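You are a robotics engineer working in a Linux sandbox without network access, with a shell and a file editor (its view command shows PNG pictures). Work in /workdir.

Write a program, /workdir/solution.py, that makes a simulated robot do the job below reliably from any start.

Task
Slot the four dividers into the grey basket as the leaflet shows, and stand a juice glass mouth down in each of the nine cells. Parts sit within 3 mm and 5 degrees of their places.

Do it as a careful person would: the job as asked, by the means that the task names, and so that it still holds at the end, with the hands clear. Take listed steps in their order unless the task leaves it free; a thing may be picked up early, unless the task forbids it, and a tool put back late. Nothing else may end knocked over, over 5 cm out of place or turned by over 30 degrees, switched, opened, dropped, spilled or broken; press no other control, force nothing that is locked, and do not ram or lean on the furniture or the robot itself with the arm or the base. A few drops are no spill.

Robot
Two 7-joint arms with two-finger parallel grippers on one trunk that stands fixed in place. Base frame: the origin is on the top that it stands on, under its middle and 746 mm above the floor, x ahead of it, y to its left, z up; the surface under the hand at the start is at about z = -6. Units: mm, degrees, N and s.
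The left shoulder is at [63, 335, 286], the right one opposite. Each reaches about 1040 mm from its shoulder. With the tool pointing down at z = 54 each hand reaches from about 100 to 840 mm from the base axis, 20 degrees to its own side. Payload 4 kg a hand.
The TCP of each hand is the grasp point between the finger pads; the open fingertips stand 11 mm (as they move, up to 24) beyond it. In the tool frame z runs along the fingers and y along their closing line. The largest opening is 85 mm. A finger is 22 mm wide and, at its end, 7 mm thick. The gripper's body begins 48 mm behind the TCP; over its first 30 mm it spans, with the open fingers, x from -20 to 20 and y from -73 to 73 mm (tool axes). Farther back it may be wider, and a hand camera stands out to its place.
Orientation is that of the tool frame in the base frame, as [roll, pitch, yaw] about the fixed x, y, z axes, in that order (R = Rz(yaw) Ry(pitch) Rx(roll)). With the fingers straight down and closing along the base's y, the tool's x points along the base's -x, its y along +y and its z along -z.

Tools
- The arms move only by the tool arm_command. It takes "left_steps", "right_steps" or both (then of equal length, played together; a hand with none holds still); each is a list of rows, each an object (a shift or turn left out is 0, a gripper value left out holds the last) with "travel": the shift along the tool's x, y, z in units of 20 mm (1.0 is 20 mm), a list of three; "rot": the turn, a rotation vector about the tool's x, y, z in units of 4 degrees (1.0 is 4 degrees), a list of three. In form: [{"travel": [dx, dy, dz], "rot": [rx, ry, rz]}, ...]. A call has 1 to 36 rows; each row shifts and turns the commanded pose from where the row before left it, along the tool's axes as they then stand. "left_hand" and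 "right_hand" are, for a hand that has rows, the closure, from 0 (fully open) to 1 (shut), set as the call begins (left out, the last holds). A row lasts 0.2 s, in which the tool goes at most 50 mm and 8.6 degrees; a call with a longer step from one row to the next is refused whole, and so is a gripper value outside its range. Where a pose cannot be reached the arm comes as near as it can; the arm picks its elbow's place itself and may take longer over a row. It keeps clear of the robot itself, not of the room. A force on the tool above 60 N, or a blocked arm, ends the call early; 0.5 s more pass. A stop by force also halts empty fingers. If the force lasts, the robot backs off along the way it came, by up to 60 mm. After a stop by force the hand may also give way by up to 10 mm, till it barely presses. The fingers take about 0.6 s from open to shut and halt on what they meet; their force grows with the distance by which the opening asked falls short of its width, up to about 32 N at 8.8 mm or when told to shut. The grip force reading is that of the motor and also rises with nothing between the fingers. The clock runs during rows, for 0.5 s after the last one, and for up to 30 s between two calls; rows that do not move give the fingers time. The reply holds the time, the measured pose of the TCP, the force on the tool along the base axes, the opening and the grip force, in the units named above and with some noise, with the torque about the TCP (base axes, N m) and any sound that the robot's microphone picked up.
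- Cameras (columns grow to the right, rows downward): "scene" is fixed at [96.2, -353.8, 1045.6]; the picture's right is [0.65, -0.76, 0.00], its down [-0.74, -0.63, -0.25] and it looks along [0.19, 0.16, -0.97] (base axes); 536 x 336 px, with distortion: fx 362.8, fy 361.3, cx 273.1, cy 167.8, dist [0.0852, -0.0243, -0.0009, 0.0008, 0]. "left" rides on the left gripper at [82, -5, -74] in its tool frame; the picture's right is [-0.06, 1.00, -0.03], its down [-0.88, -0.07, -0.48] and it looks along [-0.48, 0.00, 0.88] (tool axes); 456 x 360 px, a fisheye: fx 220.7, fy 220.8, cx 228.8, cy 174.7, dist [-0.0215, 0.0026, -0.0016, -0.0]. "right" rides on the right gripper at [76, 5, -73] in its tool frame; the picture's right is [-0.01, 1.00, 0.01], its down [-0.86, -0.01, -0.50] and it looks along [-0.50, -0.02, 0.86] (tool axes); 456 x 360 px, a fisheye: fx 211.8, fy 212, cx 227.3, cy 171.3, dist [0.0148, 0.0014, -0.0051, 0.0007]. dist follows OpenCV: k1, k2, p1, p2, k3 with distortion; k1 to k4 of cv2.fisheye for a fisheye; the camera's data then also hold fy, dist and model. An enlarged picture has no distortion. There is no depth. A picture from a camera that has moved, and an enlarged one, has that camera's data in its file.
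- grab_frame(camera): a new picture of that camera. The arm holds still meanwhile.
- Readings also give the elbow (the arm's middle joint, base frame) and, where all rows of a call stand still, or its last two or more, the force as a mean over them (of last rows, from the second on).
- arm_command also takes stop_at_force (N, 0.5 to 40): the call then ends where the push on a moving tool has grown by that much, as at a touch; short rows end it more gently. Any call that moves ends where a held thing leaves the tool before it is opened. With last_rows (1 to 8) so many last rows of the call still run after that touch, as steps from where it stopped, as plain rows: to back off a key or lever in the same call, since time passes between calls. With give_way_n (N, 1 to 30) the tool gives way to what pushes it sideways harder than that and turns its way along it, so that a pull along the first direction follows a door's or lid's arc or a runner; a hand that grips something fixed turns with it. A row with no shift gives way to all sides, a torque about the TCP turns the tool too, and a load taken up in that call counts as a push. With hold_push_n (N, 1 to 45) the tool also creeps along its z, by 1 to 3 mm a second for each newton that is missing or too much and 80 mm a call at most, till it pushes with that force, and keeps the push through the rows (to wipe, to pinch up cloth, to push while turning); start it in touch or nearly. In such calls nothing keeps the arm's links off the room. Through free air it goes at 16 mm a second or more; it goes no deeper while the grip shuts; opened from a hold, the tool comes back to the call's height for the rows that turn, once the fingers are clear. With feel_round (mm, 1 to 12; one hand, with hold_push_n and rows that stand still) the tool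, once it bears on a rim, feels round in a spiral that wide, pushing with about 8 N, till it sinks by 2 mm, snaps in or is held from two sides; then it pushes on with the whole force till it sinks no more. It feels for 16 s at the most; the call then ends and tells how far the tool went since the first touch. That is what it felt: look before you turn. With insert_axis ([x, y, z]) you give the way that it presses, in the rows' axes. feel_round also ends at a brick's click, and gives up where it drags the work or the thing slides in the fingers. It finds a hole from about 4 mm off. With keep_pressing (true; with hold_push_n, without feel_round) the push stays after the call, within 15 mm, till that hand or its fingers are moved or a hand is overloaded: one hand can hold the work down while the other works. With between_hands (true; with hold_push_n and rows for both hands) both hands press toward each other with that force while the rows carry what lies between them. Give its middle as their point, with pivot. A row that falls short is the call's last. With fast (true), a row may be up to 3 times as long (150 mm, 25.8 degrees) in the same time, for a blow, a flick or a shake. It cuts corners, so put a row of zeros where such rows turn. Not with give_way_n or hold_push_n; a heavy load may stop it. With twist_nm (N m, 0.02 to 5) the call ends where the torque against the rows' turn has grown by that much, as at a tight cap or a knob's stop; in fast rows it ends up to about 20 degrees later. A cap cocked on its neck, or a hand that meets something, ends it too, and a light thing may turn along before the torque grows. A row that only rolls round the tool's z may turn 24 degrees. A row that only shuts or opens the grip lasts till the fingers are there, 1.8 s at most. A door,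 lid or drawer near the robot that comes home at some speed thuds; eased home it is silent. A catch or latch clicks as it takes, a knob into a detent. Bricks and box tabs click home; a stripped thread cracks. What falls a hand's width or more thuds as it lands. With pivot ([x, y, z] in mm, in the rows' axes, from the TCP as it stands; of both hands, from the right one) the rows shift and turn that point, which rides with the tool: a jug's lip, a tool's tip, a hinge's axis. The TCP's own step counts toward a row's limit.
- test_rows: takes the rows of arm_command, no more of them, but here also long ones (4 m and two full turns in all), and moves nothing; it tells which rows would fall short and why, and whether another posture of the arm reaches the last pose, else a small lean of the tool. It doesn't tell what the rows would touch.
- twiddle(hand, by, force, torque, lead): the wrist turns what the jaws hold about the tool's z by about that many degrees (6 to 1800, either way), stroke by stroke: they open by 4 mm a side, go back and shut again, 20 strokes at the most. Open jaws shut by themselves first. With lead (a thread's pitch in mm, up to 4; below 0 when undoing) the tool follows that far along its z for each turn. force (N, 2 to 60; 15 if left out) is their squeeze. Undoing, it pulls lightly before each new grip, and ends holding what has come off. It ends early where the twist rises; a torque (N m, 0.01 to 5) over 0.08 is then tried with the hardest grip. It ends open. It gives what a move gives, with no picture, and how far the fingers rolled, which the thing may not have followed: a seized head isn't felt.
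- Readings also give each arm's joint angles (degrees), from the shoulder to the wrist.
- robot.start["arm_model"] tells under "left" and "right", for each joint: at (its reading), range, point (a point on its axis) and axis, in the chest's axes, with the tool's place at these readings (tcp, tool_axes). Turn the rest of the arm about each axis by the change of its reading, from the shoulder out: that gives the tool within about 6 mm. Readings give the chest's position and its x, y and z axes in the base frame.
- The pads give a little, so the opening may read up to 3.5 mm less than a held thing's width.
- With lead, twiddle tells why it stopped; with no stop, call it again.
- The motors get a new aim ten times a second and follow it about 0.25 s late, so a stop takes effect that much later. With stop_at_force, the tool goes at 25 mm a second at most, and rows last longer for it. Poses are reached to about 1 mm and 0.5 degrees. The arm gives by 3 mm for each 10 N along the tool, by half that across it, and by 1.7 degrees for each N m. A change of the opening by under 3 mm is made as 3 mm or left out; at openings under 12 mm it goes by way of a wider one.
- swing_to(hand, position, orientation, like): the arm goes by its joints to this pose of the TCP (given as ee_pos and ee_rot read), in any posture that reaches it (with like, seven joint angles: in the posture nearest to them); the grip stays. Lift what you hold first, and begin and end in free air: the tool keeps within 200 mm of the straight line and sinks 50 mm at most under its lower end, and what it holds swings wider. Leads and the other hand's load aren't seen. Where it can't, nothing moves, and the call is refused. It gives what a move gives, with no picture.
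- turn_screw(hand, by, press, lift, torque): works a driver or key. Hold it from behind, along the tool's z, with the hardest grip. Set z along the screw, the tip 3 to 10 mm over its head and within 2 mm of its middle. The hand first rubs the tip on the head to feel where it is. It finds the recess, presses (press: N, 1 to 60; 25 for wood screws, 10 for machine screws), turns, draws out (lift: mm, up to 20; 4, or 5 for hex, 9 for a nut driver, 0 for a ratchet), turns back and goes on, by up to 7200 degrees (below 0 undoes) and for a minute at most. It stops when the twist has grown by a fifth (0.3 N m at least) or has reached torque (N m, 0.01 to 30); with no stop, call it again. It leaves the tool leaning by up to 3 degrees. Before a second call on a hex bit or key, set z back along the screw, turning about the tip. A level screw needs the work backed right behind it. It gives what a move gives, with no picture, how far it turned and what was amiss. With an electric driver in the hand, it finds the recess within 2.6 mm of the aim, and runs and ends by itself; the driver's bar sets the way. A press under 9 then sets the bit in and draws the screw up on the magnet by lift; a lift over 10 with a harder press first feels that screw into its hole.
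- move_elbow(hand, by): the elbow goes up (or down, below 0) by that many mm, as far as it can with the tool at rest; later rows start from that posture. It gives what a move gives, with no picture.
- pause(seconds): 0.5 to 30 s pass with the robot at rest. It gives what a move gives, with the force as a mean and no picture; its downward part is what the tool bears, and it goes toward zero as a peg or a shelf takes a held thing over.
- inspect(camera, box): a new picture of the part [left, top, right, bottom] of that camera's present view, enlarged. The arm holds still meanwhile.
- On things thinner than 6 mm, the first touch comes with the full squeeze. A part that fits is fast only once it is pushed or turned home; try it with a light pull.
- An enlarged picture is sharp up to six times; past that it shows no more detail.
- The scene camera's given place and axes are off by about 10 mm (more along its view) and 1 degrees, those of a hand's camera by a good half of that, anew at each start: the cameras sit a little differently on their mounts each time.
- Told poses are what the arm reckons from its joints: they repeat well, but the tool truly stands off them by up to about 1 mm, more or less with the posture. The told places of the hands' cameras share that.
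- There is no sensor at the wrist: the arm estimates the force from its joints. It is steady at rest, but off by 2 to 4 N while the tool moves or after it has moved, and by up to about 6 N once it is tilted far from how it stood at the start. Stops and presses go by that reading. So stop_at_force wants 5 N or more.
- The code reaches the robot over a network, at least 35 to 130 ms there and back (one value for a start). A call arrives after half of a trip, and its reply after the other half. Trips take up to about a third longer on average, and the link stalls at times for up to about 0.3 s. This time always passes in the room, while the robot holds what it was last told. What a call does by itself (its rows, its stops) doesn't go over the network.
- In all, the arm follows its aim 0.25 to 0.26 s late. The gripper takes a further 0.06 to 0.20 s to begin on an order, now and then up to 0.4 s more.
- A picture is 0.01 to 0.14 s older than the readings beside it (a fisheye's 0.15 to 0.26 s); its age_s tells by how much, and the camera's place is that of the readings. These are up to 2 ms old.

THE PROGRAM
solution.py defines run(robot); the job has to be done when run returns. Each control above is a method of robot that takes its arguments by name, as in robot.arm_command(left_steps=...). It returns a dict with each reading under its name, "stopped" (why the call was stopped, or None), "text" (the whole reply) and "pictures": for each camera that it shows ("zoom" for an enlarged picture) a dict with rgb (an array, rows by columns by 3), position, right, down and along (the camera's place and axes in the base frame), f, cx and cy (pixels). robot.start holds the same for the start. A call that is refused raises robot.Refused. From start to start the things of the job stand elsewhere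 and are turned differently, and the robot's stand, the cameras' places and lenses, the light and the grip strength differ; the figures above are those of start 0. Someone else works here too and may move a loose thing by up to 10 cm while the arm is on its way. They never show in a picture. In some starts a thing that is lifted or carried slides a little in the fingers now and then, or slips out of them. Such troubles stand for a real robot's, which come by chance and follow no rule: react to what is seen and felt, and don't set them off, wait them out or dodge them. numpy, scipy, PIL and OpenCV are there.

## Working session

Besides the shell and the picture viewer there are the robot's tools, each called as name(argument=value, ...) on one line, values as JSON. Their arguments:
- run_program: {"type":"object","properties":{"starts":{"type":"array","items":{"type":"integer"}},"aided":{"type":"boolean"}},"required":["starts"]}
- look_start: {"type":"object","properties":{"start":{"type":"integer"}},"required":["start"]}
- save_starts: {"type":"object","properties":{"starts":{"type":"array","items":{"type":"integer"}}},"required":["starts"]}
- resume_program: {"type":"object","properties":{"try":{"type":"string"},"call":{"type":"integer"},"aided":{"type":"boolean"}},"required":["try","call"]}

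Start 0 reads:
time: 0.0
left_ee_pos: [375.8, -19.1, 243.6]
left_ee_rot: [180.0, 0.0, 179.9]
left_ft_force: [0.0, 0.0, 0.0]
left_ft_torque: [0.0, 0.0, 0.0]
left_grip_width: 85.1
left_grip_force: 0.1
left_joint angles: [32.1, 27.2, -24.0, 85.7, 11.4, 69.6, 122.3]
left_elbow: [223.9, 233.9, 661.1]
right_ee_pos: [265.8, -266.2, 327.2]
right_ee_rot: [180.0, 0.1, -180.0]
right_ft_force: [0.0, 0.0, 0.0]
right_ft_torque: [0.0, 0.0, 0.0]
right_grip_width: 85.1
right_grip_force: 0.1
right_joint angles: [77.6, -21.1, 40.5, 114.8, 13.7, 81.8, 139.0]
right_elbow: [35.0, -475.1, 679.9]
chest position: [0.1, 0.1, 285.9]
chest axes: [[1.0, -0.0004, 0.0], [0.0004, 1.0, 0.0], [0.0, 0.0, 1.0]]
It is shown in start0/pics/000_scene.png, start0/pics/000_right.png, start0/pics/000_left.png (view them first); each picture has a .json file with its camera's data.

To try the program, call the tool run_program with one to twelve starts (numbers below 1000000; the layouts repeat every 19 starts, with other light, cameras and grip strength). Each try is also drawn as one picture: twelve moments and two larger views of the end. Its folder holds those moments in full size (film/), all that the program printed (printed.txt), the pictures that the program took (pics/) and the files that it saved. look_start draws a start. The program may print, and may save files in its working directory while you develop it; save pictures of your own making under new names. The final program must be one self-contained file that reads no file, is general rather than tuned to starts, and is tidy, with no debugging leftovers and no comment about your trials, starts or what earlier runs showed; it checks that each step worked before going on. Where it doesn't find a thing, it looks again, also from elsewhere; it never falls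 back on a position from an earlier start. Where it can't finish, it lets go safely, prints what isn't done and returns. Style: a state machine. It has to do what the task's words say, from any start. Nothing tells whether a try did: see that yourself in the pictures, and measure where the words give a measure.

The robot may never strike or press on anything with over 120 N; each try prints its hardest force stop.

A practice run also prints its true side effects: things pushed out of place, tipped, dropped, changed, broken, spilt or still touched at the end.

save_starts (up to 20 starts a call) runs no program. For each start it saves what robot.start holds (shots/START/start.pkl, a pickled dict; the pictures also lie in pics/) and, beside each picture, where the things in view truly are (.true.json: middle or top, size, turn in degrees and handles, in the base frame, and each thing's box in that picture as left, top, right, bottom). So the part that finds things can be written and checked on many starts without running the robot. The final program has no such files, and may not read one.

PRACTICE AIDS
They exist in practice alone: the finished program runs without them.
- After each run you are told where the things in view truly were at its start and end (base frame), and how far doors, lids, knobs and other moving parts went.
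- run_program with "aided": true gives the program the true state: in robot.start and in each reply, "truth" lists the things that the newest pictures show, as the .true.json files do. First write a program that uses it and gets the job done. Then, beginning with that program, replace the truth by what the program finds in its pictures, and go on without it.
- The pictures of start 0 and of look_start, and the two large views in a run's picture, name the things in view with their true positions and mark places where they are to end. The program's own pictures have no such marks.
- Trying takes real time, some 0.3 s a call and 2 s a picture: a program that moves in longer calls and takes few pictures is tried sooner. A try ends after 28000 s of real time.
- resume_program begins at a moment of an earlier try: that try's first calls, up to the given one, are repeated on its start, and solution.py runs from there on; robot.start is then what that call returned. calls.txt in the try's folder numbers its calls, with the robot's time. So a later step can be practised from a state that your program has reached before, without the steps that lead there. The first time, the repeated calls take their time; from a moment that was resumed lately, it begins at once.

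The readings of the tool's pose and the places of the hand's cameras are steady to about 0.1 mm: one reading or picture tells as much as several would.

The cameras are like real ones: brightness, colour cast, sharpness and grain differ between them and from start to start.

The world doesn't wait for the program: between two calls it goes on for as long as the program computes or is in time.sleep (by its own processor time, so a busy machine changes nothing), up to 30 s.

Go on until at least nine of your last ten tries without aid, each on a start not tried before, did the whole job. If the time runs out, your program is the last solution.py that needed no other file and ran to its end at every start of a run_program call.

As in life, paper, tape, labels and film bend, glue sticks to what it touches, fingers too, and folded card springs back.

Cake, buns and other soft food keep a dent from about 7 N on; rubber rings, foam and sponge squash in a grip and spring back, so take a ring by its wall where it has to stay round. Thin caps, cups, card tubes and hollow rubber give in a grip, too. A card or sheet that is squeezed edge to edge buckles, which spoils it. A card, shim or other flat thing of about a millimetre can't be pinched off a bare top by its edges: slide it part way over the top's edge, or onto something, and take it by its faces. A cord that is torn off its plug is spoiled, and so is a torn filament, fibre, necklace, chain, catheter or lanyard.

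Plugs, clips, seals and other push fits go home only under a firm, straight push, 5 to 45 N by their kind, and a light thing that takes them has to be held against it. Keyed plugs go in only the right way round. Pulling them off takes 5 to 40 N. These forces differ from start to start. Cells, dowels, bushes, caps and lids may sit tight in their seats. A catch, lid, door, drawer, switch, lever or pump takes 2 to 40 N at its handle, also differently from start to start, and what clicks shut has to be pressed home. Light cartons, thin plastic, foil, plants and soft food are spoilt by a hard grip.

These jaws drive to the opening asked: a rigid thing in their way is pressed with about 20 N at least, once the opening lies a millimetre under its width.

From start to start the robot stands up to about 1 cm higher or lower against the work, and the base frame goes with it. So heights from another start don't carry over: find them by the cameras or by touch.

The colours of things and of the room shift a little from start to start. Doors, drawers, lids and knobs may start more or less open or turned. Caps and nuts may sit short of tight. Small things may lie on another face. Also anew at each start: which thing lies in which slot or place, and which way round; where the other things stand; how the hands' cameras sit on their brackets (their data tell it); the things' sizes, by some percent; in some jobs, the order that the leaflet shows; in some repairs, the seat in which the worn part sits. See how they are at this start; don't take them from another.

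```bash
cd /workdir; ls -laR . | head -50; for f in start0/pics/*.json; do echo $f; cat $f; echo; done; nproc; python3 -c "import cv2, numpy, scipy; print(cv2.__version__, numpy.__version__, scipy.__version__)"
```

```text
.:
total 16
drwxr-xr-x  4 agent agent 4096 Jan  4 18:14 .
drwxr-xr-x 22 root  root  4096 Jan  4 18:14 ..
drwxr-xr-x  2 agent agent 4096 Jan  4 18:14 pics
drwxr-xr-x  3 agent agent 4096 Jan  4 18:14 start0

./pics:
total 8
drwxr-xr-x 2 agent agent 4096 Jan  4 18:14 .
drwxr-xr-x 4 agent agent 4096 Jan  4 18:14 ..

./start0:
total 12
drwxr-xr-x 3 agent agent 4096 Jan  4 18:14 .
drwxr-xr-x 4 agent agent 4096 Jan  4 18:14 ..
drwxr-xr-x 2 agent agent 4096 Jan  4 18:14 pics

./start0/pics:
total 844
drwxr-xr-x 2 agent agent   4096 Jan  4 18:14 .
drwxr-xr-x 3 agent agent   4096 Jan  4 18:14 ..
-rw-r--r-- 1 agent agent    269 Jan  1  1970 000_left.json
-rw-r--r-- 1 agent agent 282437 Jan  1  1970 000_left.png
-rw-r--r-- 1 agent agent    274 Jan  1  1970 000_right.json
-rw-r--r-- 1 agent agent 289249 Jan  1  1970 000_right.png
-rw-r--r-- 1 agent agent    275 Jan  1  1970 000_scene.json
-rw-r--r-- 1 agent agent 269489 Jan  1  1970 000_scene.png
start0/pics/000_left.json
{"position": [293.4, -22.8, 318.0], "right": [0.0637, 0.9975, 0.03], "down": [0.8748, -0.0703, 0.4794], "along": [0.4803, -0.0043, -0.8771], "f": 220.7, "cx": 228.8, "cy": 174.7, "fy": 220.8, "dist": [-0.0215, 0.0026, -0.0016, -0.0], "model": "fisheye", "age_s": 0.204}
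start0/pics/000_right.json
{"position": [189.3, -262.8, 399.0], "right": [0.0136, 0.9999, -0.0102], "down": [0.8632, -0.0065, 0.5049], "along": [0.5048, -0.0158, -0.8631], "f": 211.8, "cx": 227.3, "cy": 171.3, "fy": 212.0, "dist": [0.0148, 0.0014, -0.0051, 0.0007], "model": "fisheye", "age_s": 0.231}
start0/pics/000_scene.json
{"position": [96.2, -353.8, 1045.6], "right": [0.6493, -0.7605, 0.0], "down": [-0.7363, -0.6286, -0.2505], "along": [0.1905, 0.1627, -0.9681], "f": 362.8, "cx": 273.1, "cy": 167.8, "fy": 361.3, "dist": [0.0852, -0.0243, -0.0009, 0.0008, 0], "model": "radial", "age_s": 0.101}
2
4.12.0 2.3.5 1.16.1
```

View /workdir/start0/pics/000_scene.png

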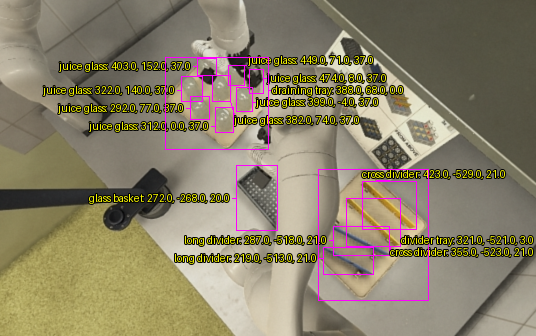

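View /workdir/start0/pics/000_right.png

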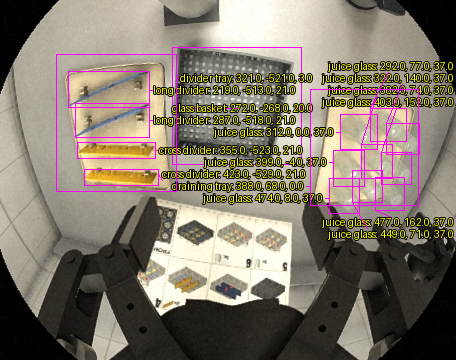

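View /workdir/start0/pics/000_left.png

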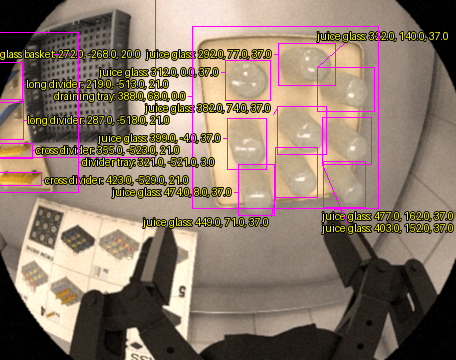

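save_starts(starts=[0,1,2,3,4,5,6,7,8,9,10,11,12,13,14,15,16,17,18,19])

```text
shots/0: start.pkl, pics/000_scene.true.json, pics/000_right.true.json, pics/000_left.true.json
shots/1: start.pkl, pics/000_scene.true.json, pics/000_right.true.json, pics/000_left.true.json
shots/2: start.pkl, pics/000_scene.true.json, pics/000_right.true.json, pics/000_left.true.json
shots/3: start.pkl, pics/000_scene.true.json, pics/000_right.true.json, pics/000_left.true.json
shots/4: start.pkl, pics/000_scene.true.json, pics/000_right.true.json, pics/000_left.true.json
shots/5: start.pkl, pics/000_scene.true.json, pics/000_right.true.json, pics/000_left.true.json
shots/6: start.pkl, pics/000_scene.true.json, pics/000_right.true.json, pics/000_left.true.json
shots/7: start.pkl, pics/000_scene.true.json, pics/000_right.true.json, pics/000_left.true.json
shots/8: start.pkl, pics/000_scene.true.json, pics/000_right.true.json, pics/000_left.true.json
shots/9: start.pkl, pics/000_scene.true.json, pics/000_right.true.json, pics/000_left.true.json
shots/10: start.pkl, pics/000_scene.true.json, pics/000_right.true.json, pics/000_left.true.json
shots/11: start.pkl, pics/000_scene.true.json, pics/000_right.true.json, pics/000_left.true.json
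shots/12: start.pkl, pics/000_scene.true.json, pics/000_right.true.json, pics/000_left.true.json
shots/13: start.pkl, pics/000_scene.true.json, pics/000_right.true.json, pics/000_left.true.json
shots/14: start.pkl, pics/000_scene.true.json, pics/000_right.true.json, pics/000_left.true.json
shots/15: start.pkl, pics/000_scene.true.json, pics/000_right.true.json, pics/000_left.true.json
shots/16: start.pkl, pics/000_scene.true.json, pics/000_right.true.json, pics/000_left.true.json
shots/17: start.pkl, pics/000_scene.true.json, pics/000_right.true.json, pics/000_left.true.json
shots/18: start.pkl, pics/000_scene.true.json, pics/000_right.true.json, pics/000_left.true.json
shots/19: start.pkl, pics/000_scene.true.json, pics/000_right.true.json, pics/000_left.true.json
```

```bash
cd /workdir; ls -R shots/0; cat shots/0/pics/000_scene.true.json; echo; python3 -c "
import pickle
d=pickle.load(open('shots/0/start.pkl','rb'))
for k,v in d.items():
    if k=='pictures':
        for c,p in v.items():
            print(c,{a:(b if a!='rgb' else b.shape) for a,b in p.items()})
    else: print(k,repr(v))
"
```

```text
shots/0:
pics
start.pkl

shots/0/pics:
000_left.json
000_left.png
000_left.true.json
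000_right.json
000_right.png
000_right.true.json
000_scene.json
000_scene.png
000_scene.true.json
{"time_s": 0.0, "things": [{"name": "glass basket", "centre": [272.0, -268.0, 20.0], "size": [195.0, 195.0, 53.0], "yaw": -99.0, "tilt": 0, "foot_top_z": [-6.0, 46.0], "box": [236, 165, 277, 230]}, {"name": "long divider", "centre": [219.0, -513.0, 21.0], "size": [183.0, 3.0, 47.0], "yaw": 101.0, "tilt": 0, "foot_top_z": [-2.0, 44.0], "box": [323, 247, 373, 274]}, {"name": "long divider", "centre": [287.0, -518.0, 21.0], "size": [183.0, 3.0, 47.0], "yaw": 103.0, "tilt": 0, "foot_top_z": [-2.0, 44.0], "box": [333, 226, 389, 255]}, {"name": "cross divider", "centre": [355.0, -523.0, 21.0], "size": [183.0, 3.0, 47.0], "yaw": 85.0, "tilt": 0, "foot_top_z": [-2.0, 44.0], "box": [346, 198, 400, 246]}, {"name": "cross divider", "centre": [423.0, -529.0, 21.0], "size": [183.0, 3.0, 47.0], "yaw": 86.0, "tilt": 0, "foot_top_z": [-2.0, 44.0], "box": [362, 181, 416, 229]}, {"name": "juice glass", "centre": [477.0, 162.0, 37.0], "size": [51.0, 51.0, 78.0], "yaw": -80.0, "tilt": 180, "foot_top_z": [-2.0, 76.0]}, {"name": "juice glass", "centre": [449.0, 71.0, 37.0], "size": [51.0, 51.0, 78.0], "yaw": -132.0, "tilt": 180, "foot_top_z": [-2.0, 76.0], "box": [228, 65, 244, 85]}, {"name": "juice glass", "centre": [474.0, 8.0, 37.0], "size": [51.0, 51.0, 78.0], "yaw": 46.0, "tilt": 180, "foot_top_z": [-2.0, 76.0], "box": [249, 69, 263, 93]}, {"name": "juice glass", "centre": [403.0, 152.0, 37.0], "size": [51.0, 51.0, 78.0], "yaw": 144.0, "tilt": 180, "foot_top_z": [-2.0, 76.0], "box": [197, 58, 216, 75]}, {"name": "juice glass", "centre": [382.0, 74.0, 37.0], "size": [51.0, 51.0, 78.0], "yaw": 167.0, "tilt": 180, "foot_top_z": [-2.0, 76.0], "box": [212, 75, 230, 101]}, {"name": "juice glass",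 "centre": [399.0, -4.0, 37.0], "size": [51.0, 51.0, 78.0], "yaw": -142.0, "tilt": 180, "foot_top_z": [-2.0, 76.0], "box": [236, 87, 252, 111]}, {"name": "juice glass", "centre": [322.0, 140.0, 37.0], "size": [51.0, 51.0, 78.0], "yaw": -59.0, "tilt": 180, "foot_top_z": [-2.0, 76.0], "box": [181, 76, 202, 101]}, {"name": "juice glass", "centre": [292.0, 77.0, 37.0], "size": [51.0, 51.0, 78.0], "yaw": -32.0, "tilt": 180, "foot_top_z": [-2.0, 76.0], "box": [190, 96, 209, 119]}, {"name": "juice glass", "centre": [312.0, 0.0, 37.0], "size": [51.0, 51.0, 78.0], "yaw": -147.0, "tilt": 180, "foot_top_z": [-2.0, 76.0], "box": [215, 107, 233, 132]}, {"name": "draining tray", "centre": [388.0, 68.0, 0.0], "size": [258.0, 278.0, 13.0], "yaw": -89.0, "tilt": 0, "foot_top_z": [-6.0, 7.0], "box": [165, 57, 268, 149]}, {"name": "divider tray", "centre": [321.0, -521.0, 3.0], "size": [243.0, 292.0, 19.0], "yaw": -94.0, "tilt": 0, "foot_top_z": [-6.0, 13.0], "box": [318, 169, 428, 300]}]}
stopped None
text 'time: 0.0\nleft_ee_pos: [375.8, -19.1, 243.6]\nleft_ee_rot: [180.0, 0.0, 179.9]\nleft_ft_force: [0.0, 0.0, 0.0]\nleft_ft_torque: [0.0, 0.0, 0.0]\nleft_grip_width: 85.1\nleft_grip_force: 0.1\nleft_joint angles: [32.1, 27.2, -24.0, 85.7, 11.4, 69.6, 122.3]\nleft_elbow: [223.9, 233.9, 661.1]\nright_ee_pos: [265.8, -266.2, 327.2]\nright_ee_rot: [180.0, 0.1, -180.0]\nright_ft_force: [0.0, 0.0, 0.0]\nright_ft_torque: [0.0, 0.0, 0.0]\nright_grip_width: 85.1\nright_grip_force: 0.1\nright_joint angles: [77.6, -21.1, 40.5, 114.8, 13.7, 81.8, 139.0]\nright_elbow: [35.0, -475.1, 679.9]\nchest position: [0.1, 0.1, 285.9]\nchest axes: [[1.0, -0.0004, 0.0], [0.0004, 1.0, 0.0], [0.0, 0.0, 1.0]]'
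time 0.0
left_ee_pos [375.8, -19.1, 243.6]
left_ee_rot [180.0, 0.0, 179.9]
left_ft_force [0.0, 0.0, 0.0]
left_ft_torque [0.0, 0.0, 0.0]
left_grip_width 85.1
left_grip_force 0.1
left_joint angles [32.1, 27.2, -24.0, 85.7, 11.4, 69.6, 122.3]
left_elbow [223.9, 233.9, 661.1]
right_ee_pos [265.8, -266.2, 327.2]
right_ee_rot [180.0, 0.1, -180.0]
right_ft_force [0.0, 0.0, 0.0]
right_ft_torque [0.0, 0.0, 0.0]
right_grip_width 85.1
right_grip_force 0.1
right_joint angles [77.6, -21.1, 40.5, 114.8, 13.7, 81.8, 139.0]
right_elbow [35.0, -475.1, 679.9]
chest position [0.1, 0.1, 285.9]
chest axes [[1.0, -0.0004, 0.0], [0.0004, 1.0, 0.0], [0.0, 0.0, 1.0]]
scene {'position': array([  96.2, -353.8, 1045.6]), 'right': array([ 0.6493, -0.7605,  0.    ]), 'down': array([-0.7363, -0.6286, -0.2505]), 'along': array([ 0.1905,  0.1627, -0.9681]), 'f': 362.8, 'cx': 273.1, 'cy': 167.8, 'fy': 361.3, 'dist': array([ 0.0852, -0.0243, -0.0009,  0.0008,  0.    ]), 'model': 'radial', 'age_s': 0.101, 'rgb': (336, 536, 3)}
right {'position': array([ 189.3, -262.8,  399. ]), 'right': array([ 0.0136,  0.9999, -0.0102]), 'down': array([ 0.8632, -0.0065,  0.5049]), 'along': array([ 0.5048, -0.0158, -0.8631]), 'f': 211.8, 'cx': 227.3, 'cy': 171.3, 'fy': 212.0, 'dist': array([ 0.0148,  0.0014, -0.0051,  0.0007]), 'model': 'fisheye', 'age_s': 0.231, 'rgb': (360, 456, 3)}
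left {'position': array([293.4, -22.8, 318. ]), 'right': array([0.0637, 0.9975, 0.03  ]), 'down': array([ 0.8748, -0.0703,  0.4794]), 'along': array([ 0.4803, -0.0043, -0.8771]), 'f': 220.7, 'cx': 228.8, 'cy': 174.7, 'fy': 220.8, 'dist': array([-0.0215,  0.0026, -0.0016, -0.    ]), 'model': 'fisheye', 'age_s': 0.204, 'rgb': (360, 456, 3)}
arm_model {'left': {'at': [32.12, 27.15, -23.98, 85.66, 11.4, 69.61, 122.3], 'range': [[-175.0, 175.0], [-126.0, 126.0], [-175.0, 175.0], [2.0, 145.0], [-175.0, 175.0], [-117.0, 117.0], [-175.0, 175.0]], 'point': [[60.0, 330.0, -128.3], [62.9, 334.6, 0.0], [147.6, 288.9, 187.2], [223.8, 234.1, 375.6], [323.1, 65.2, 304.2], [375.9, -18.8, 267.3], [375.7, -18.9, 99.8]], 'axis': [[0.0, 0.0, -1.0], [0.5317, 0.8469, 0.0], [0.3865, -0.2427, 0.8898], [0.7921, 0.5815, -0.1855], [0.5003, -0.7926, -0.3485], [0.8456, 0.5339, -0.0003], [-0.0002, -0.0001, -1.0]], 'slides': [False, False, False, False, False, False, False], 'tcp': [375.7, -19.0, -42.2], 'tool_axes': [[-1.0, 0.0006, 0.0002], [0.0006, 1.0, -0.0001], [-0.0002, -0.0001, -1.0]]}, 'right': {'at': [77.65, -21.06, 40.53, 114.75, 13.69, 81.76, 138.97], 'range': [[-175.0, 175.0], [-126.0, 126.0], [-175.0, 175.0], [2.0, 145.0], [-175.0, 175.0], [-117.0, 117.0], [-175.0, 175.0]], 'point': [[60.0, -330.0, -128.3], [65.3, -331.1, 0.0], [55.3, -406.4, 196.4], [35.2, -475.4, 394.2], [186.9, -335.1, 365.9], [265.9, -266.2, 350.8], [265.9, -266.0, 183.4]], 'axis': [[0.0, 0.0, 1.0], [-0.9768, 0.214, 0.0], [0.0769, 0.3511, -0.9332], [-0.6127, 0.755, 0.2335], [-0.7465, -0.65, 0.1426], [-0.6568, 0.7541, -0.0007], [-0.001, 0.0001, 1.0]], 'slides': [False, False, False, False, False, False, False], 'tcp': [266.1, -266.0, 41.3], 'tool_axes': [[-1.0, -0.0004, -0.001], [-0.0004, 1.0, -0.0001], [0.001, -0.0001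, -1.0]]}}
```

```bash
cd /workdir; cat > summ.py <<'E'
import json,pickle,numpy as np
for s in range(20):
    d=pickle.load(open(f'shots/{s}/start.pkl','rb'))
    th={}
    for c in ['scene','right','left']:
        for t in json.load(open(f'shots/{s}/pics/000_{c}.true.json'))['things']:
            th[(t['name'],tuple(t['centre']))]=t
    print('==',s,'L',d['left_ee_pos'],d['left_ee_rot'],'R',d['right_ee_pos'],d['right_ee_rot'],'scene',d['pictures']['scene']['position'], d['pictures']['scene']['rgb'].shape, d['pictures']['left']['rgb'].shape)
    g=[]
    for t in th.values():
        if t['name']=='juice glass': g.append(t); continue
        print('  ',t['name'],t['centre'],t['size'],t['yaw'],t['tilt'],t['foot_top_z'])
    print('   glass',len(g),g[0]['size'],g[0]['foot_top_z'],[(int(t['centre'][0]),int(t['centre'][1]),t['tilt']) for t in g])
E
python3 summ.py
python3 -c "
from PIL import Image
for c in ['scene','left','right']:
    ims=[Image.open(f'shots/{s}/pics/000_{c}.png') for s in range(20)]
    w,h=ims[0].size
    M=Image.new('RGB',(w*4,h*5))
    for i,im in enumerate(ims): M.paste(im,((i%4)*w,(i//4)*h))
    M.save(f'm_{c}.png')
"
```

```text
== 0 L [375.8, -19.1, 243.6] [180.0, 0.0, 179.9] R [265.8, -266.2, 327.2] [180.0, 0.1, -180.0] scene [  96.2 -353.8 1045.6] (336, 536, 3) (360, 456, 3)
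   glass basket [272.0, -268.0, 20.0] [195.0, 195.0, 53.0] -99.0 0 [-6.0, 46.0]
   long divider [219.0, -513.0, 21.0] [183.0, 3.0, 47.0] 101.0 0 [-2.0, 44.0]
   long divider [287.0, -518.0, 21.0] [183.0, 3.0, 47.0] 103.0 0 [-2.0, 44.0]
   cross divider [355.0, -523.0, 21.0] [183.0, 3.0, 47.0] 85.0 0 [-2.0, 44.0]
   cross divider [423.0, -529.0, 21.0] [183.0, 3.0, 47.0] 86.0 0 [-2.0, 44.0]
   draining tray [388.0, 68.0, 0.0] [258.0, 278.0, 13.0] -89.0 0 [-6.0, 7.0]
   divider tray [321.0, -521.0, 3.0] [243.0, 292.0, 19.0] -94.0 0 [-6.0, 13.0]
   glass 9 [51.0, 51.0, 78.0] [-2.0, 76.0] [(477, 162, 180), (449, 71, 180), (474, 8, 180), (403, 152, 180), (382, 74, 180), (399, -4, 180), (322, 140, 180), (292, 77, 180), (312, 0, 180)]
== 1 L [363.0, 97.8, 223.1] [-180.0, 0.0, -180.0] R [372.7, -269.6, 328.0] [179.9, -0.1, -179.9] scene [ -38.3  -90.4 1375.8] (336, 536, 3) (360, 456, 3)
   glass basket [374.0, 24.0, 24.0] [201.0, 201.0, 54.0] -84.0 0 [-3.0, 51.0]
   long divider [228.0, 317.0, 25.0] [189.0, 3.0, 48.0] 81.0 0 [1.0, 49.0]
   long divider [316.0, 317.0, 25.0] [189.0, 3.0, 48.0] 103.0 0 [1.0, 49.0]
   cross divider [369.0, 326.0, 25.0] [189.0, 3.0, 48.0] 99.0 0 [1.0, 49.0]
   cross divider [438.0, 338.0, 25.0] [189.0, 3.0, 48.0] 99.0 0 [1.0, 49.0]
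   glass basket leaflet [629.0, 100.0, 125.0] [406.0, 186.0, 256.0] -83.0 0 [-3.0, 253.0]
   divider tray [334.0, 321.0, 7.0] [252.0, 302.0, 20.0] -81.0 0 [-3.0, 17.0]
   glass 9 [52.0, 52.0, 81.0] [1.0, 82.0] [(472, -190, 180), (507, -265, 180), (505, -346, 180), (397, -176, 180), (395, -240, 180), (383, -351, 180), (327, -170, 180), (325, -261, 180), (313, -346, 180)]
== 2 L [458.9, 26.9, 217.0] [-180.0, 0.0, 179.9] R [197.2, -643.4, 345.2] [180.0, 0.0, 180.0] scene [ 115.8   39.3 1036.8] (336, 536, 3) (360, 456, 3)
   glass basket [282.0, -260.0, 17.0] [198.0, 198.0, 53.0] -101.0 0 [-9.0, 44.0]
   long divider [386.0, -542.0, 18.0] [186.0, 3.0, 47.0] -99.0 0 [-5.0, 42.0]
   long divider [299.0, -533.0, 18.0] [186.0, 3.0, 47.0] -94.0 0 [-5.0, 42.0]
   cross divider [234.0, -518.0, 18.0] [186.0, 3.0, 47.0] -97.0 0 [-5.0, 42.0]
   cross divider [160.0, -507.0, 18.0] [186.0, 3.0, 47.0] -97.0 0 [-5.0, 42.0]
   draining tray [380.0, 80.0, -3.0] [260.0, 303.0, 13.0] 81.0 0 [-9.0, 3.0]
   divider tray [283.0, -525.0, 1.0] [247.0, 297.0, 20.0] 81.0 0 [-9.0, 10.0]
   glass 9 [51.0, 51.0, 79.0] [-5.0, 74.0] [(289, 11, 180), (305, 80, 180), (304, 185, 180), (378, -5, 180), (387, 93, 180), (401, 162, 180), (455, -2, 180), (446, 59, 180), (469, 133, 180)]
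== 3 L [459.4, 13.7, 218.2] [180.0, 0.0, 180.0] R [298.6, -350.1, 305.1] [179.8, 0.0, 179.9] scene [  14.2  -44.8 1007.7] (336, 536, 3) (360, 456, 3)
   glass basket [354.0, -45.0, 18.0] [189.0, 189.0, 51.0] -94.0 0 [-7.0, 44.0]
   long divider [276.0, 223.0, 19.0] [178.0, 3.0, 45.0] 88.0 0 [-4.0, 42.0]
   long divider [357.0, 206.0, 19.0] [178.0, 3.0, 45.0] 92.0 0 [-4.0, 42.0]
   cross divider [408.0, 219.0, 19.0] [178.0, 3.0, 45.0] 88.0 0 [-4.0, 42.0]
   cross divider [474.0, 217.0, 19.0] [178.0, 3.0, 45.0] 88.0 0 [-4.0, 42.0]
   glass basket leaflet [668.0, -105.0, 123.0] [412.0, 189.0, 260.0] -83.0 0 [-7.0, 253.0]
   divider tray [375.0, 220.0, 2.0] [236.0, 283.0, 19.0] -92.0 0 [-7.0, 12.0]
   glass 9 [49.0, 49.0, 76.0] [-3.0, 73.0] [(453, -284, 180), (479, -372, 180), (490, -454, 180), (388, -269, 180), (396, -353, 180), (425, -429, 180), (275, -274, 180), (294, -352, 180), (298, -476, 180)]
== 4 L [453.7, 73.3, 219.6] [-180.0, 0.0, 179.9] R [372.8, -269.7, 349.5] [180.0, 0.0, 179.7] scene [ -86.9   63.6 1364.6] (336, 536, 3) (360, 456, 3)
   glass basket [315.0, -12.0, 20.0] [203.0, 203.0, 55.0] -93.0 0 [-7.0, 48.0]
   long divider [479.0, 280.0, 21.0] [191.0, 3.0, 49.0] -88.0 0 [-3.0, 46.0]
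   long divider [395.0, 275.0, 21.0] [191.0, 3.0, 49.0] -85.0 0 [-3.0, 46.0]
   cross divider [337.0, 274.0, 21.0] [191.0, 3.0, 49.0] -88.0 0 [-3.0, 46.0]
   cross divider [265.0, 271.0, 21.0] [191.0, 3.0, 49.0] -88.0 0 [-3.0, 46.0]
   glass basket leaflet [667.0, -24.0, 123.0] [412.0, 189.0, 260.0] -88.0 0 [-7.0, 254.0]
   divider tray [372.0, 276.0, 3.0] [254.0, 305.0, 20.0] -88.0 0 [-7.0, 13.0]
   glass 9 [53.0, 53.0, 82.0] [-3.0, 78.0] [(472, -218, 180), (516, -271, 180), (513, -348, 180), (365, -229, 180), (383, -315, 180), (398, -404, 180), (292, -245, 180), (276, -322, 180), (333, -397, 180)]
== 5 L [376.4, 4.0, 224.0] [-179.9, 0.0, -179.9] R [267.5, -263.8, 329.6] [179.9, 0.0, 179.9] scene [-89.5 -11.7 793.8] (336, 536, 3) (360, 456, 3)
   glass basket [264.0, -64.0, 26.0] [208.0, 208.0, 56.0] -97.0 0 [-2.0, 54.0]
   long divider [228.0, 252.0, 27.0] [195.0, 3.0, 50.0] -70.0 0 [2.0, 52.0]
   long divider [295.0, 255.0, 27.0] [195.0, 3.0, 50.0] 87.0 0 [2.0, 52.0]
   cross divider [367.0, 251.0, 27.0] [195.0, 3.0, 50.0] 87.0 0 [2.0, 52.0]
   cross divider [440.0, 247.0, 27.0] [195.0, 3.0, 50.0] 87.0 0 [2.0, 52.0]
   glass basket leaflet [629.0, -117.0, 124.0] [400.0, 183.0, 252.0] -104.0 0 [-2.0, 250.0]
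   draining tray [286.0, -326.0, 4.0] [257.0, 302.0, 12.0] -100.0 0 [-2.0, 10.0]
   glass 9 [54.0, 54.0, 83.0] [2.0, 85.0] [(405, -269, 180), (394, -344, 180), (362, -407, 180), (315, -232, 180), (291, -299, 180), (263, -390, 180), (231, -224, 180), (181, -298, 180), (171, -390, 180)]
== 6 L [373.9, -43.0, 218.0] [-180.0, 0.0, 179.9] R [328.2, -322.3, 317.0] [180.0, -0.1, 179.9] scene [-87.1 -13.8 796.3] (336, 536, 3) (360, 456, 3)
   glass basket [341.0, -65.0, 18.0] [188.0, 188.0, 51.0] -105.0 0 [-7.0, 44.0]
   long divider [382.0, 189.0, 19.0] [177.0, 3.0, 45.0] -101.0 0 [-4.0, 42.0]
   long divider [463.0, 187.0, 19.0] [177.0, 3.0, 45.0] 91.0 0 [-4.0, 42.0]
   cross divider [316.0, 192.0, 19.0] [177.0, 3.0, 45.0] -92.0 0 [-4.0, 42.0]
   cross divider [250.0, 195.0, 19.0] [177.0, 3.0, 45.0] 88.0 0 [-4.0, 42.0]
   divider tray [349.0, 191.0, 2.0] [236.0, 283.0, 19.0] -92.0 0 [-7.0, 12.0]
   draining tray [371.0, -357.0, -1.0] [289.0, 293.0, 12.0] -82.0 0 [-7.0, 5.0]
   glass 9 [49.0, 49.0, 76.0] [-3.0, 72.0] [(434, -277, 180), (455, -334, 180), (467, -443, 180), (336, -267, 180), (363, -342, 180), (386, -424, 180), (256, -283, 180), (274, -380, 180), (287, -470, 180)]
== 7 L [376.0, -10.5, 221.3] [180.0, 0.0, 180.0] R [306.7, -342.4, 294.4] [-179.9, -0.2, -180.0] scene [ -64.8  -85.6 1023.7] (336, 536, 3) (360, 456, 3)
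   glass basket [312.0, -30.0, 22.0] [201.0, 201.0, 54.0] -61.0 0 [-5.0, 49.0]
   long divider [216.0, 223.0, 23.0] [189.0, 3.0, 48.0] 104.0 0 [-1.0, 47.0]
   long divider [285.0, 240.0, 23.0] [189.0, 3.0, 48.0] 104.0 0 [-1.0, 47.0]
   cross divider [368.0, 262.0, 23.0] [189.0, 3.0, 48.0] 126.0 0 [-1.0, 47.0]
   cross divider [422.0, 274.0, 23.0] [189.0, 3.0, 48.0] 104.0 0 [-1.0, 47.0]
   glass basket leaflet [624.0, -1.0, 128.0] [423.0, 194.0, 267.0] -86.0 0 [-5.0, 262.0]
   draining tray [334.0, -321.0, 1.0] [254.0, 298.0, 11.0] -84.0 0 [-5.0, 6.0]
   glass 9 [52.0, 52.0, 81.0] [-1.0, 79.0] [(428, -220, 180), (443, -300, 180), (443, -383, 180), (314, -257, 180), (314, -340, 180), (337, -418, 180), (237, -265, 180), (223, -327, 180), (227, -417, 180)]
== 8 L [376.0, 12.9, 222.3] [180.0, 0.0, -180.0] R [322.1, -328.0, 246.5] [-180.0, 0.0, -179.9] scene [ -30.3  -48.5 1034.8] (336, 536, 3) (360, 456, 3)
   glass basket [328.0, -62.0, 24.0] [210.0, 210.0, 57.0] -97.0 0 [-5.0, 52.0]
   long divider [230.0, 305.0, 25.0] [197.0, 3.0, 50.0] 73.0 0 [-1.0, 50.0]
   long divider [294.0, 281.0, 25.0] [197.0, 3.0, 50.0] 77.0 0 [-1.0, 50.0]
   cross divider [370.0, 262.0, 25.0] [197.0, 3.0, 50.0] 73.0 0 [-1.0, 50.0]
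   cross divider [452.0, 232.0, 25.0] [197.0, 3.0, 50.0] 72.0 0 [-1.0, 50.0]
   draining tray [296.0, -341.0, 2.0] [259.0, 299.0, 13.0] -89.0 0 [-5.0, 8.0]
   glass basket leaflet [611.0, -47.0, 119.0] [392.0, 180.0, 248.0] -97.0 0 [-5.0, 243.0]
   glass 9 [54.0, 54.0, 84.0] [0.0, 84.0] [(376, -261, 180), (388, -340, 180), (381, -413, 180), (295, -261, 180), (280, -351, 180), (271, -417, 180), (217, -260, 180), (181, -329, 180), (198, -436, 180)]
== 9 L [376.0, 14.0, 223.9] [-180.0, 0.0, -180.0] R [269.6, -262.2, 291.0] [-180.0, 0.0, 180.0] scene [-88.4  -5.8 794.1] (336, 536, 3) (360, 456, 3)
   glass basket [324.0, -47.0, 25.0] [207.0, 207.0, 56.0] -96.0 0 [-3.0, 53.0]
   long divider [177.0, 232.0, 26.0] [195.0, 3.0, 50.0] 90.0 0 [1.0, 51.0]
   long divider [265.0, 210.0, 26.0] [195.0, 3.0, 50.0] 91.0 0 [1.0, 51.0]
   cross divider [322.0, 232.0, 26.0] [195.0, 3.0, 50.0] 90.0 0 [1.0, 51.0]
   cross divider [406.0, 241.0, 26.0] [195.0, 3.0, 50.0] 89.0 0 [1.0, 51.0]
   glass basket leaflet [610.0, -79.0, 119.0] [388.0, 178.0, 245.0] -92.0 0 [-3.0, 242.0]
   draining tray [291.0, -322.0, 3.0] [284.0, 294.0, 12.0] -89.0 0 [-3.0, 9.0]
   glass 9 [54.0, 54.0, 83.0] [1.0, 84.0] [(390, -242, 180), (396, -319, 180), (365, -400, 180), (278, -236, 180), (294, -299, 180), (281, -407, 180), (213, -238, 180), (177, -310, 180), (190, -421, 180)]
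== 10 L [373.0, 49.3, 225.1] [-180.0, 0.0, 180.0] R [347.9, -300.2, 279.0] [180.0, 0.0, -180.0] scene [  18.5  -71.3 1040.4] (336, 536, 3) (360, 456, 3)
   glass basket [249.0, -20.0, 26.0] [197.0, 197.0, 53.0] -84.0 0 [-1.0, 52.0]
   long divider [187.0, 286.0, 27.0] [185.0, 3.0, 47.0] 94.0 0 [3.0, 50.0]
   long divider [407.0, 294.0, 27.0] [185.0, 3.0, 47.0] 92.0 0 [3.0, 50.0]
   cross divider [338.0, 291.0, 27.0] [185.0, 3.0, 47.0] 92.0 0 [3.0, 50.0]
   cross divider [278.0, 287.0, 27.0] [185.0, 3.0, 47.0] -66.0 0 [3.0, 50.0]
   glass basket leaflet [601.0, 36.0, 128.0] [410.0, 188.0, 259.0] -86.0 0 [-1.0, 258.0]
   draining tray [306.0, -277.0, 5.0] [260.0, 309.0, 11.0] -80.0 0 [-1.0, 10.0]
   glass 9 [51.0, 51.0, 79.0] [3.0, 82.0] [(388, -195, 180), (383, -277, 180), (414, -349, 180), (292, -197, 180), (319, -284, 180), (334, -361, 180), (199, -214, 180), (237, -283, 180), (251, -357, 180)]
== 11 L [457.3, 47.2, 224.4] [180.0, 0.0, 180.0] R [462.5, -423.5, 246.6] [-180.0, 0.0, -180.0] scene [ -27.3   94.8 1030.3] (336, 536, 3) (360, 456, 3)
   glass basket [362.0, -3.0, 25.0] [194.0, 194.0, 52.0] -85.0 0 [-2.0, 51.0]
   long divider [410.0, 274.0, 26.0] [182.0, 3.0, 47.0] -90.0 0 [2.0, 49.0]
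   long divider [349.0, 281.0, 26.0] [182.0, 3.0, 47.0] 61.0 0 [2.0, 49.0]
   cross divider [252.0, 279.0, 26.0] [182.0, 3.0, 47.0] -101.0 0 [2.0, 49.0]
   cross divider [478.0, 274.0, 26.0] [182.0, 3.0, 47.0] 90.0 0 [2.0, 49.0]
   glass basket leaflet [689.0, -65.0, 129.0] [414.0, 190.0, 262.0] -87.0 0 [-2.0, 260.0]
   draining tray [326.0, -335.0, 5.0] [268.0, 317.0, 13.0] -91.0 0 [-2.0, 11.0]
   glass 9 [50.0, 50.0, 78.0] [3.0, 80.0] [(407, -263, 180), (394, -333, 180), (418, -432, 180), (345, -250, 180), (331, -319, 180), (332, -427, 180), (245, -245, 180), (251, -345, 180), (218, -418, 180)]
== 12 L [375.2, 31.1, 300.1] [-180.0, 0.0, -179.9] R [336.5, -313.2, 267.7] [-179.9, -0.1, 179.9] scene [ 109.8 -238.4 1040.1] (336, 536, 3) (360, 456, 3)
   glass basket [352.0, -19.0, 21.0] [186.0, 186.0, 50.0] -83.0 0 [-4.0, 46.0]
   long divider [301.0, 257.0, 22.0] [175.0, 3.0, 45.0] 117.0 0 [0.0, 44.0]
   long divider [474.0, 347.0, 22.0] [175.0, 3.0, 45.0] 117.0 0 [0.0, 44.0]
   cross divider [358.0, 287.0, 22.0] [175.0, 3.0, 45.0] 117.0 0 [0.0, 44.0]
   cross divider [416.0, 317.0, 22.0] [175.0, 3.0, 45.0] 117.0 0 [0.0, 44.0]
   draining tray [410.0, -304.0, 2.0] [259.0, 281.0, 11.0] -85.0 0 [-4.0, 8.0]
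   glass basket leaflet [694.0, 19.0, 120.0] [393.0, 180.0, 248.0] -83.0 0 [-4.0, 244.0]
   glass 9 [48.0, 48.0, 74.0] [0.0, 74.0] [(502, -195, 180), (507, -288, 180), (524, -365, 180), (396, -236, 180), (430, -298, 180), (442, -383, 180), (309, -236, 180), (321, -299, 180), (345, -381, 180)]
== 13 L [368.4, 274.6, 356.2] [-179.8, 0.1, 179.9] R [371.9, -56.6, 355.8] [-179.9, 0.0, 179.9] scene [-83.2   5.1 799. ] (336, 536, 3) (360, 456, 3)
   glass basket [356.0, -49.0, 27.0] [198.0, 198.0, 53.0] -104.0 0 [0.0, 53.0]
   long divider [257.0, -332.0, 28.0] [186.0, 3.0, 47.0] 78.0 0 [4.0, 51.0]
   long divider [317.0, -335.0, 28.0] [186.0, 3.0, 47.0] 106.0 0 [4.0, 51.0]
   cross divider [377.0, -372.0, 28.0] [186.0, 3.0, 47.0] 76.0 0 [4.0, 51.0]
   cross divider [454.0, -395.0, 28.0] [186.0, 3.0, 47.0] 68.0 0 [4.0, 51.0]
   draining tray [378.0, 282.0, 6.0] [286.0, 306.0, 12.0] -88.0 0 [0.0, 12.0]
   glass basket leaflet [688.0, -72.0, 124.0] [391.0, 179.0, 247.0] -102.0 0 [0.0, 247.0]
   glass 9 [51.0, 51.0, 79.0] [4.0, 83.0] [(484, 378, 180), (483, 289, 180), (477, 185, 180), (353, 380, 180), (386, 292, 180), (376, 173, 180), (282, 384, 180), (261, 290, 180), (307, 173, 180)]
== 14 L [373.0, 269.8, 336.5] [-179.9, 0.0, -179.9] R [373.2, -51.6, 260.3] [-180.0, 0.1, 179.9] scene [   5.3  129.3 1017.9] (336, 536, 3) (360, 456, 3)
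   glass basket [340.0, 4.0, 25.0] [212.0, 212.0, 57.0] -95.0 0 [-4.0, 54.0]
   long divider [257.0, -274.0, 26.0] [199.0, 3.0, 51.0] 85.0 0 [1.0, 52.0]
   long divider [331.0, -281.0, 26.0] [199.0, 3.0, 51.0] -95.0 0 [1.0, 52.0]
   cross divider [398.0, -306.0, 26.0] [199.0, 3.0, 51.0] -121.0 0 [1.0, 52.0]
   cross divider [479.0, -295.0, 26.0] [199.0, 3.0, 51.0] 85.0 0 [1.0, 52.0]
   draining tray [412.0, 301.0, 3.0] [272.0, 300.0, 13.0] -110.0 0 [-4.0, 9.0]
   divider tray [368.0, -284.0, 7.0] [265.0, 318.0, 21.0] -95.0 0 [-4.0, 18.0]
   glass 9 [55.0, 55.0, 85.0] [1.0, 86.0] [(534, 356, 180), (510, 266, 180), (478, 192, 180), (421, 383, 180), (412, 301, 180), (395, 221, 180), (362, 424, 180), (342, 324, 180), (303, 255, 180)]
== 15 L [368.8, 72.0, 355.3] [-180.0, 0.0, 179.9] R [319.9, -197.8, 297.3] [-180.0, 0.0, -180.0] scene [-84.6  -6.8 797.8] (336, 536, 3) (360, 456, 3)
   glass basket [337.0, 40.0, 27.0] [214.0, 214.0, 58.0] -90.0 0 [-2.0, 56.0]
   long divider [503.0, 339.0, 28.0] [201.0, 3.0, 51.0] -87.0 0 [2.0, 54.0]
   long divider [354.0, 330.0, 28.0] [201.0, 3.0, 51.0] 93.0 0 [2.0, 54.0]
   cross divider [429.0, 335.0, 28.0] [201.0, 3.0, 51.0] 93.0 0 [2.0, 54.0]
   cross divider [279.0, 326.0, 28.0] [201.0, 3.0, 51.0] -87.0 0 [2.0, 54.0]
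   draining tray [347.0, -283.0, 4.0] [285.0, 316.0, 12.0] -104.0 0 [-2.0, 10.0]
   glass basket leaflet [685.0, 76.0, 122.0] [394.0, 181.0, 249.0] -92.0 0 [-2.0, 247.0]
   glass 9 [56.0, 56.0, 86.0] [2.0, 88.0] [(442, -208, 180), (468, -310, 180), (427, -377, 180), (370, -184, 180), (332, -278, 180), (336, -373, 180), (298, -182, 180), (224, -259, 180), (214, -354, 180)]
== 16 L [298.8, 229.4, 274.9] [179.8, 0.0, 180.0] R [454.7, -68.9, 221.5] [180.0, 0.0, -180.0] scene [ -26.3  -26.3 1014.2] (336, 536, 3) (360, 456, 3)
   glass basket [346.0, -44.0, 22.0] [194.0, 194.0, 52.0] -85.0 0 [-4.0, 48.0]
   long divider [455.0, -331.0, 23.0] [182.0, 3.0, 47.0] -90.0 0 [0.0, 46.0]
   long divider [387.0, -331.0, 23.0] [182.0, 3.0, 47.0] -90.0 0 [0.0, 46.0]
   cross divider [348.0, -325.0, 23.0] [182.0, 3.0, 47.0] 83.0 0 [0.0, 46.0]
   cross divider [251.0, -330.0, 23.0] [182.0, 3.0, 47.0] -90.0 0 [0.0, 46.0]
   glass basket leaflet [667.0, -29.0, 130.0] [425.0, 195.0, 268.0] -84.0 0 [-4.0, 264.0]
   draining tray [336.0, 255.0, 1.0] [262.0, 295.0, 11.0] 85.0 0 [-4.0, 7.0]
   glass 9 [50.0, 50.0, 78.0] [-1.0, 77.0] [(248, 170, 180), (259, 265, 180), (237, 342, 180), (330, 161, 180), (348, 240, 180), (348, 311, 180), (425, 178, 180), (427, 267, 180), (434, 342, 180)]
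== 17 L [318.9, 199.4, 282.3] [180.0, 0.0, -180.0] R [343.0, -155.1, 222.6] [180.0, 0.1, -179.9] scene [-91.4 -15.  792.8] (336, 536, 3) (360, 456, 3)
   glass basket [334.0, -70.0, 24.0] [210.0, 210.0, 57.0] -100.0 0 [-4.0, 52.0]
   long divider [406.0, -380.0, 25.0] [198.0, 3.0, 50.0] 61.0 0 [0.0, 50.0]
   long divider [334.0, -387.0, 25.0] [198.0, 3.0, 50.0] 92.0 0 [0.0, 50.0]
   cross divider [251.0, -370.0, 25.0] [198.0, 3.0, 50.0] 101.0 0 [0.0, 50.0]
   cross divider [161.0, -372.0, 25.0] [198.0, 3.0, 50.0] -99.0 0 [0.0, 50.0]
   draining tray [329.0, 203.0, 2.0] [278.0, 279.0, 12.0] -93.0 0 [-4.0, 8.0]
   glass basket leaflet [615.0, -50.0, 122.0] [399.0, 183.0, 252.0] -98.0 0 [-4.0, 248.0]
   glass 9 [55.0, 55.0, 84.0] [0.0, 84.0] [(428, 274, 180), (411, 209, 180), (423, 114, 180), (336, 300, 180), (340, 198, 180), (327, 129, 180), (233, 316, 180), (232, 219, 180), (248, 102, 180)]
== 18 L [375.1, -31.0, 289.9] [-180.0, 0.0, 180.0] R [425.2, -460.8, 258.7] [-180.0, 0.1, -180.0] scene [ 196.3  220.7 1030.3] (336, 536, 3) (360, 456, 3)
   glass basket [348.0, -63.0, 29.0] [216.0, 216.0, 58.0] -91.0 0 [0.0, 58.0]
   long divider [431.0, 224.0, 30.0] [203.0, 3.0, 52.0] -96.0 0 [4.0, 56.0]
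   long divider [356.0, 232.0, 30.0] [203.0, 3.0, 52.0] 84.0 0 [4.0, 56.0]
   cross divider [281.0, 239.0, 30.0] [203.0, 3.0, 52.0] -96.0 0 [4.0, 56.0]
   cross divider [507.0, 217.0, 30.0] [203.0, 3.0, 52.0] 84.0 0 [4.0, 56.0]
   draining tray [350.0, -343.0, 6.0] [280.0, 307.0, 13.0] -83.0 0 [0.0, 12.0]
   glass basket leaflet [687.0, -41.0, 127.0] [404.0, 185.0, 255.0] -98.0 0 [0.0, 255.0]
   glass 9 [56.0, 56.0, 87.0] [4.0, 90.0] [(439, -236, 180), (457, -332, 180), (458, -434, 180), (326, -252, 180), (331, -338, 180), (338, -431, 180), (231, -277, 180), (251, -365, 180), (253, -439, 180)]
== 19 L [376.0, -1.5, 219.5] [180.0, 0.0, 179.9] R [286.7, -242.6, 270.5] [179.9, -0.1, 179.9] scene [ -51.6 -354.1 1369.1] (336, 536, 3) (360, 456, 3)
   glass basket [272.0, -268.0, 20.0] [195.0, 195.0, 53.0] -99.0 0 [-6.0, 46.0]
   long divider [219.0, -513.0, 21.0] [183.0, 3.0, 47.0] 101.0 0 [-2.0, 44.0]
   long divider [287.0, -518.0, 21.0] [183.0, 3.0, 47.0] 103.0 0 [-2.0, 44.0]
   cross divider [355.0, -523.0, 21.0] [183.0, 3.0, 47.0] 85.0 0 [-2.0, 44.0]
   cross divider [423.0, -529.0, 21.0] [183.0, 3.0, 47.0] 86.0 0 [-2.0, 44.0]
   draining tray [388.0, 68.0, 0.0] [258.0, 278.0, 13.0] -89.0 0 [-6.0, 7.0]
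   divider tray [321.0, -521.0, 3.0] [243.0, 292.0, 19.0] -94.0 0 [-6.0, 13.0]
   glass 9 [51.0, 51.0, 78.0] [-2.0, 76.0] [(477, 162, 180), (449, 71, 180), (474, 8, 180), (403, 152, 180), (382, 74, 180), (399, -4, 180), (322, 140, 180), (292, 77, 180), (312, 0, 180)]
```

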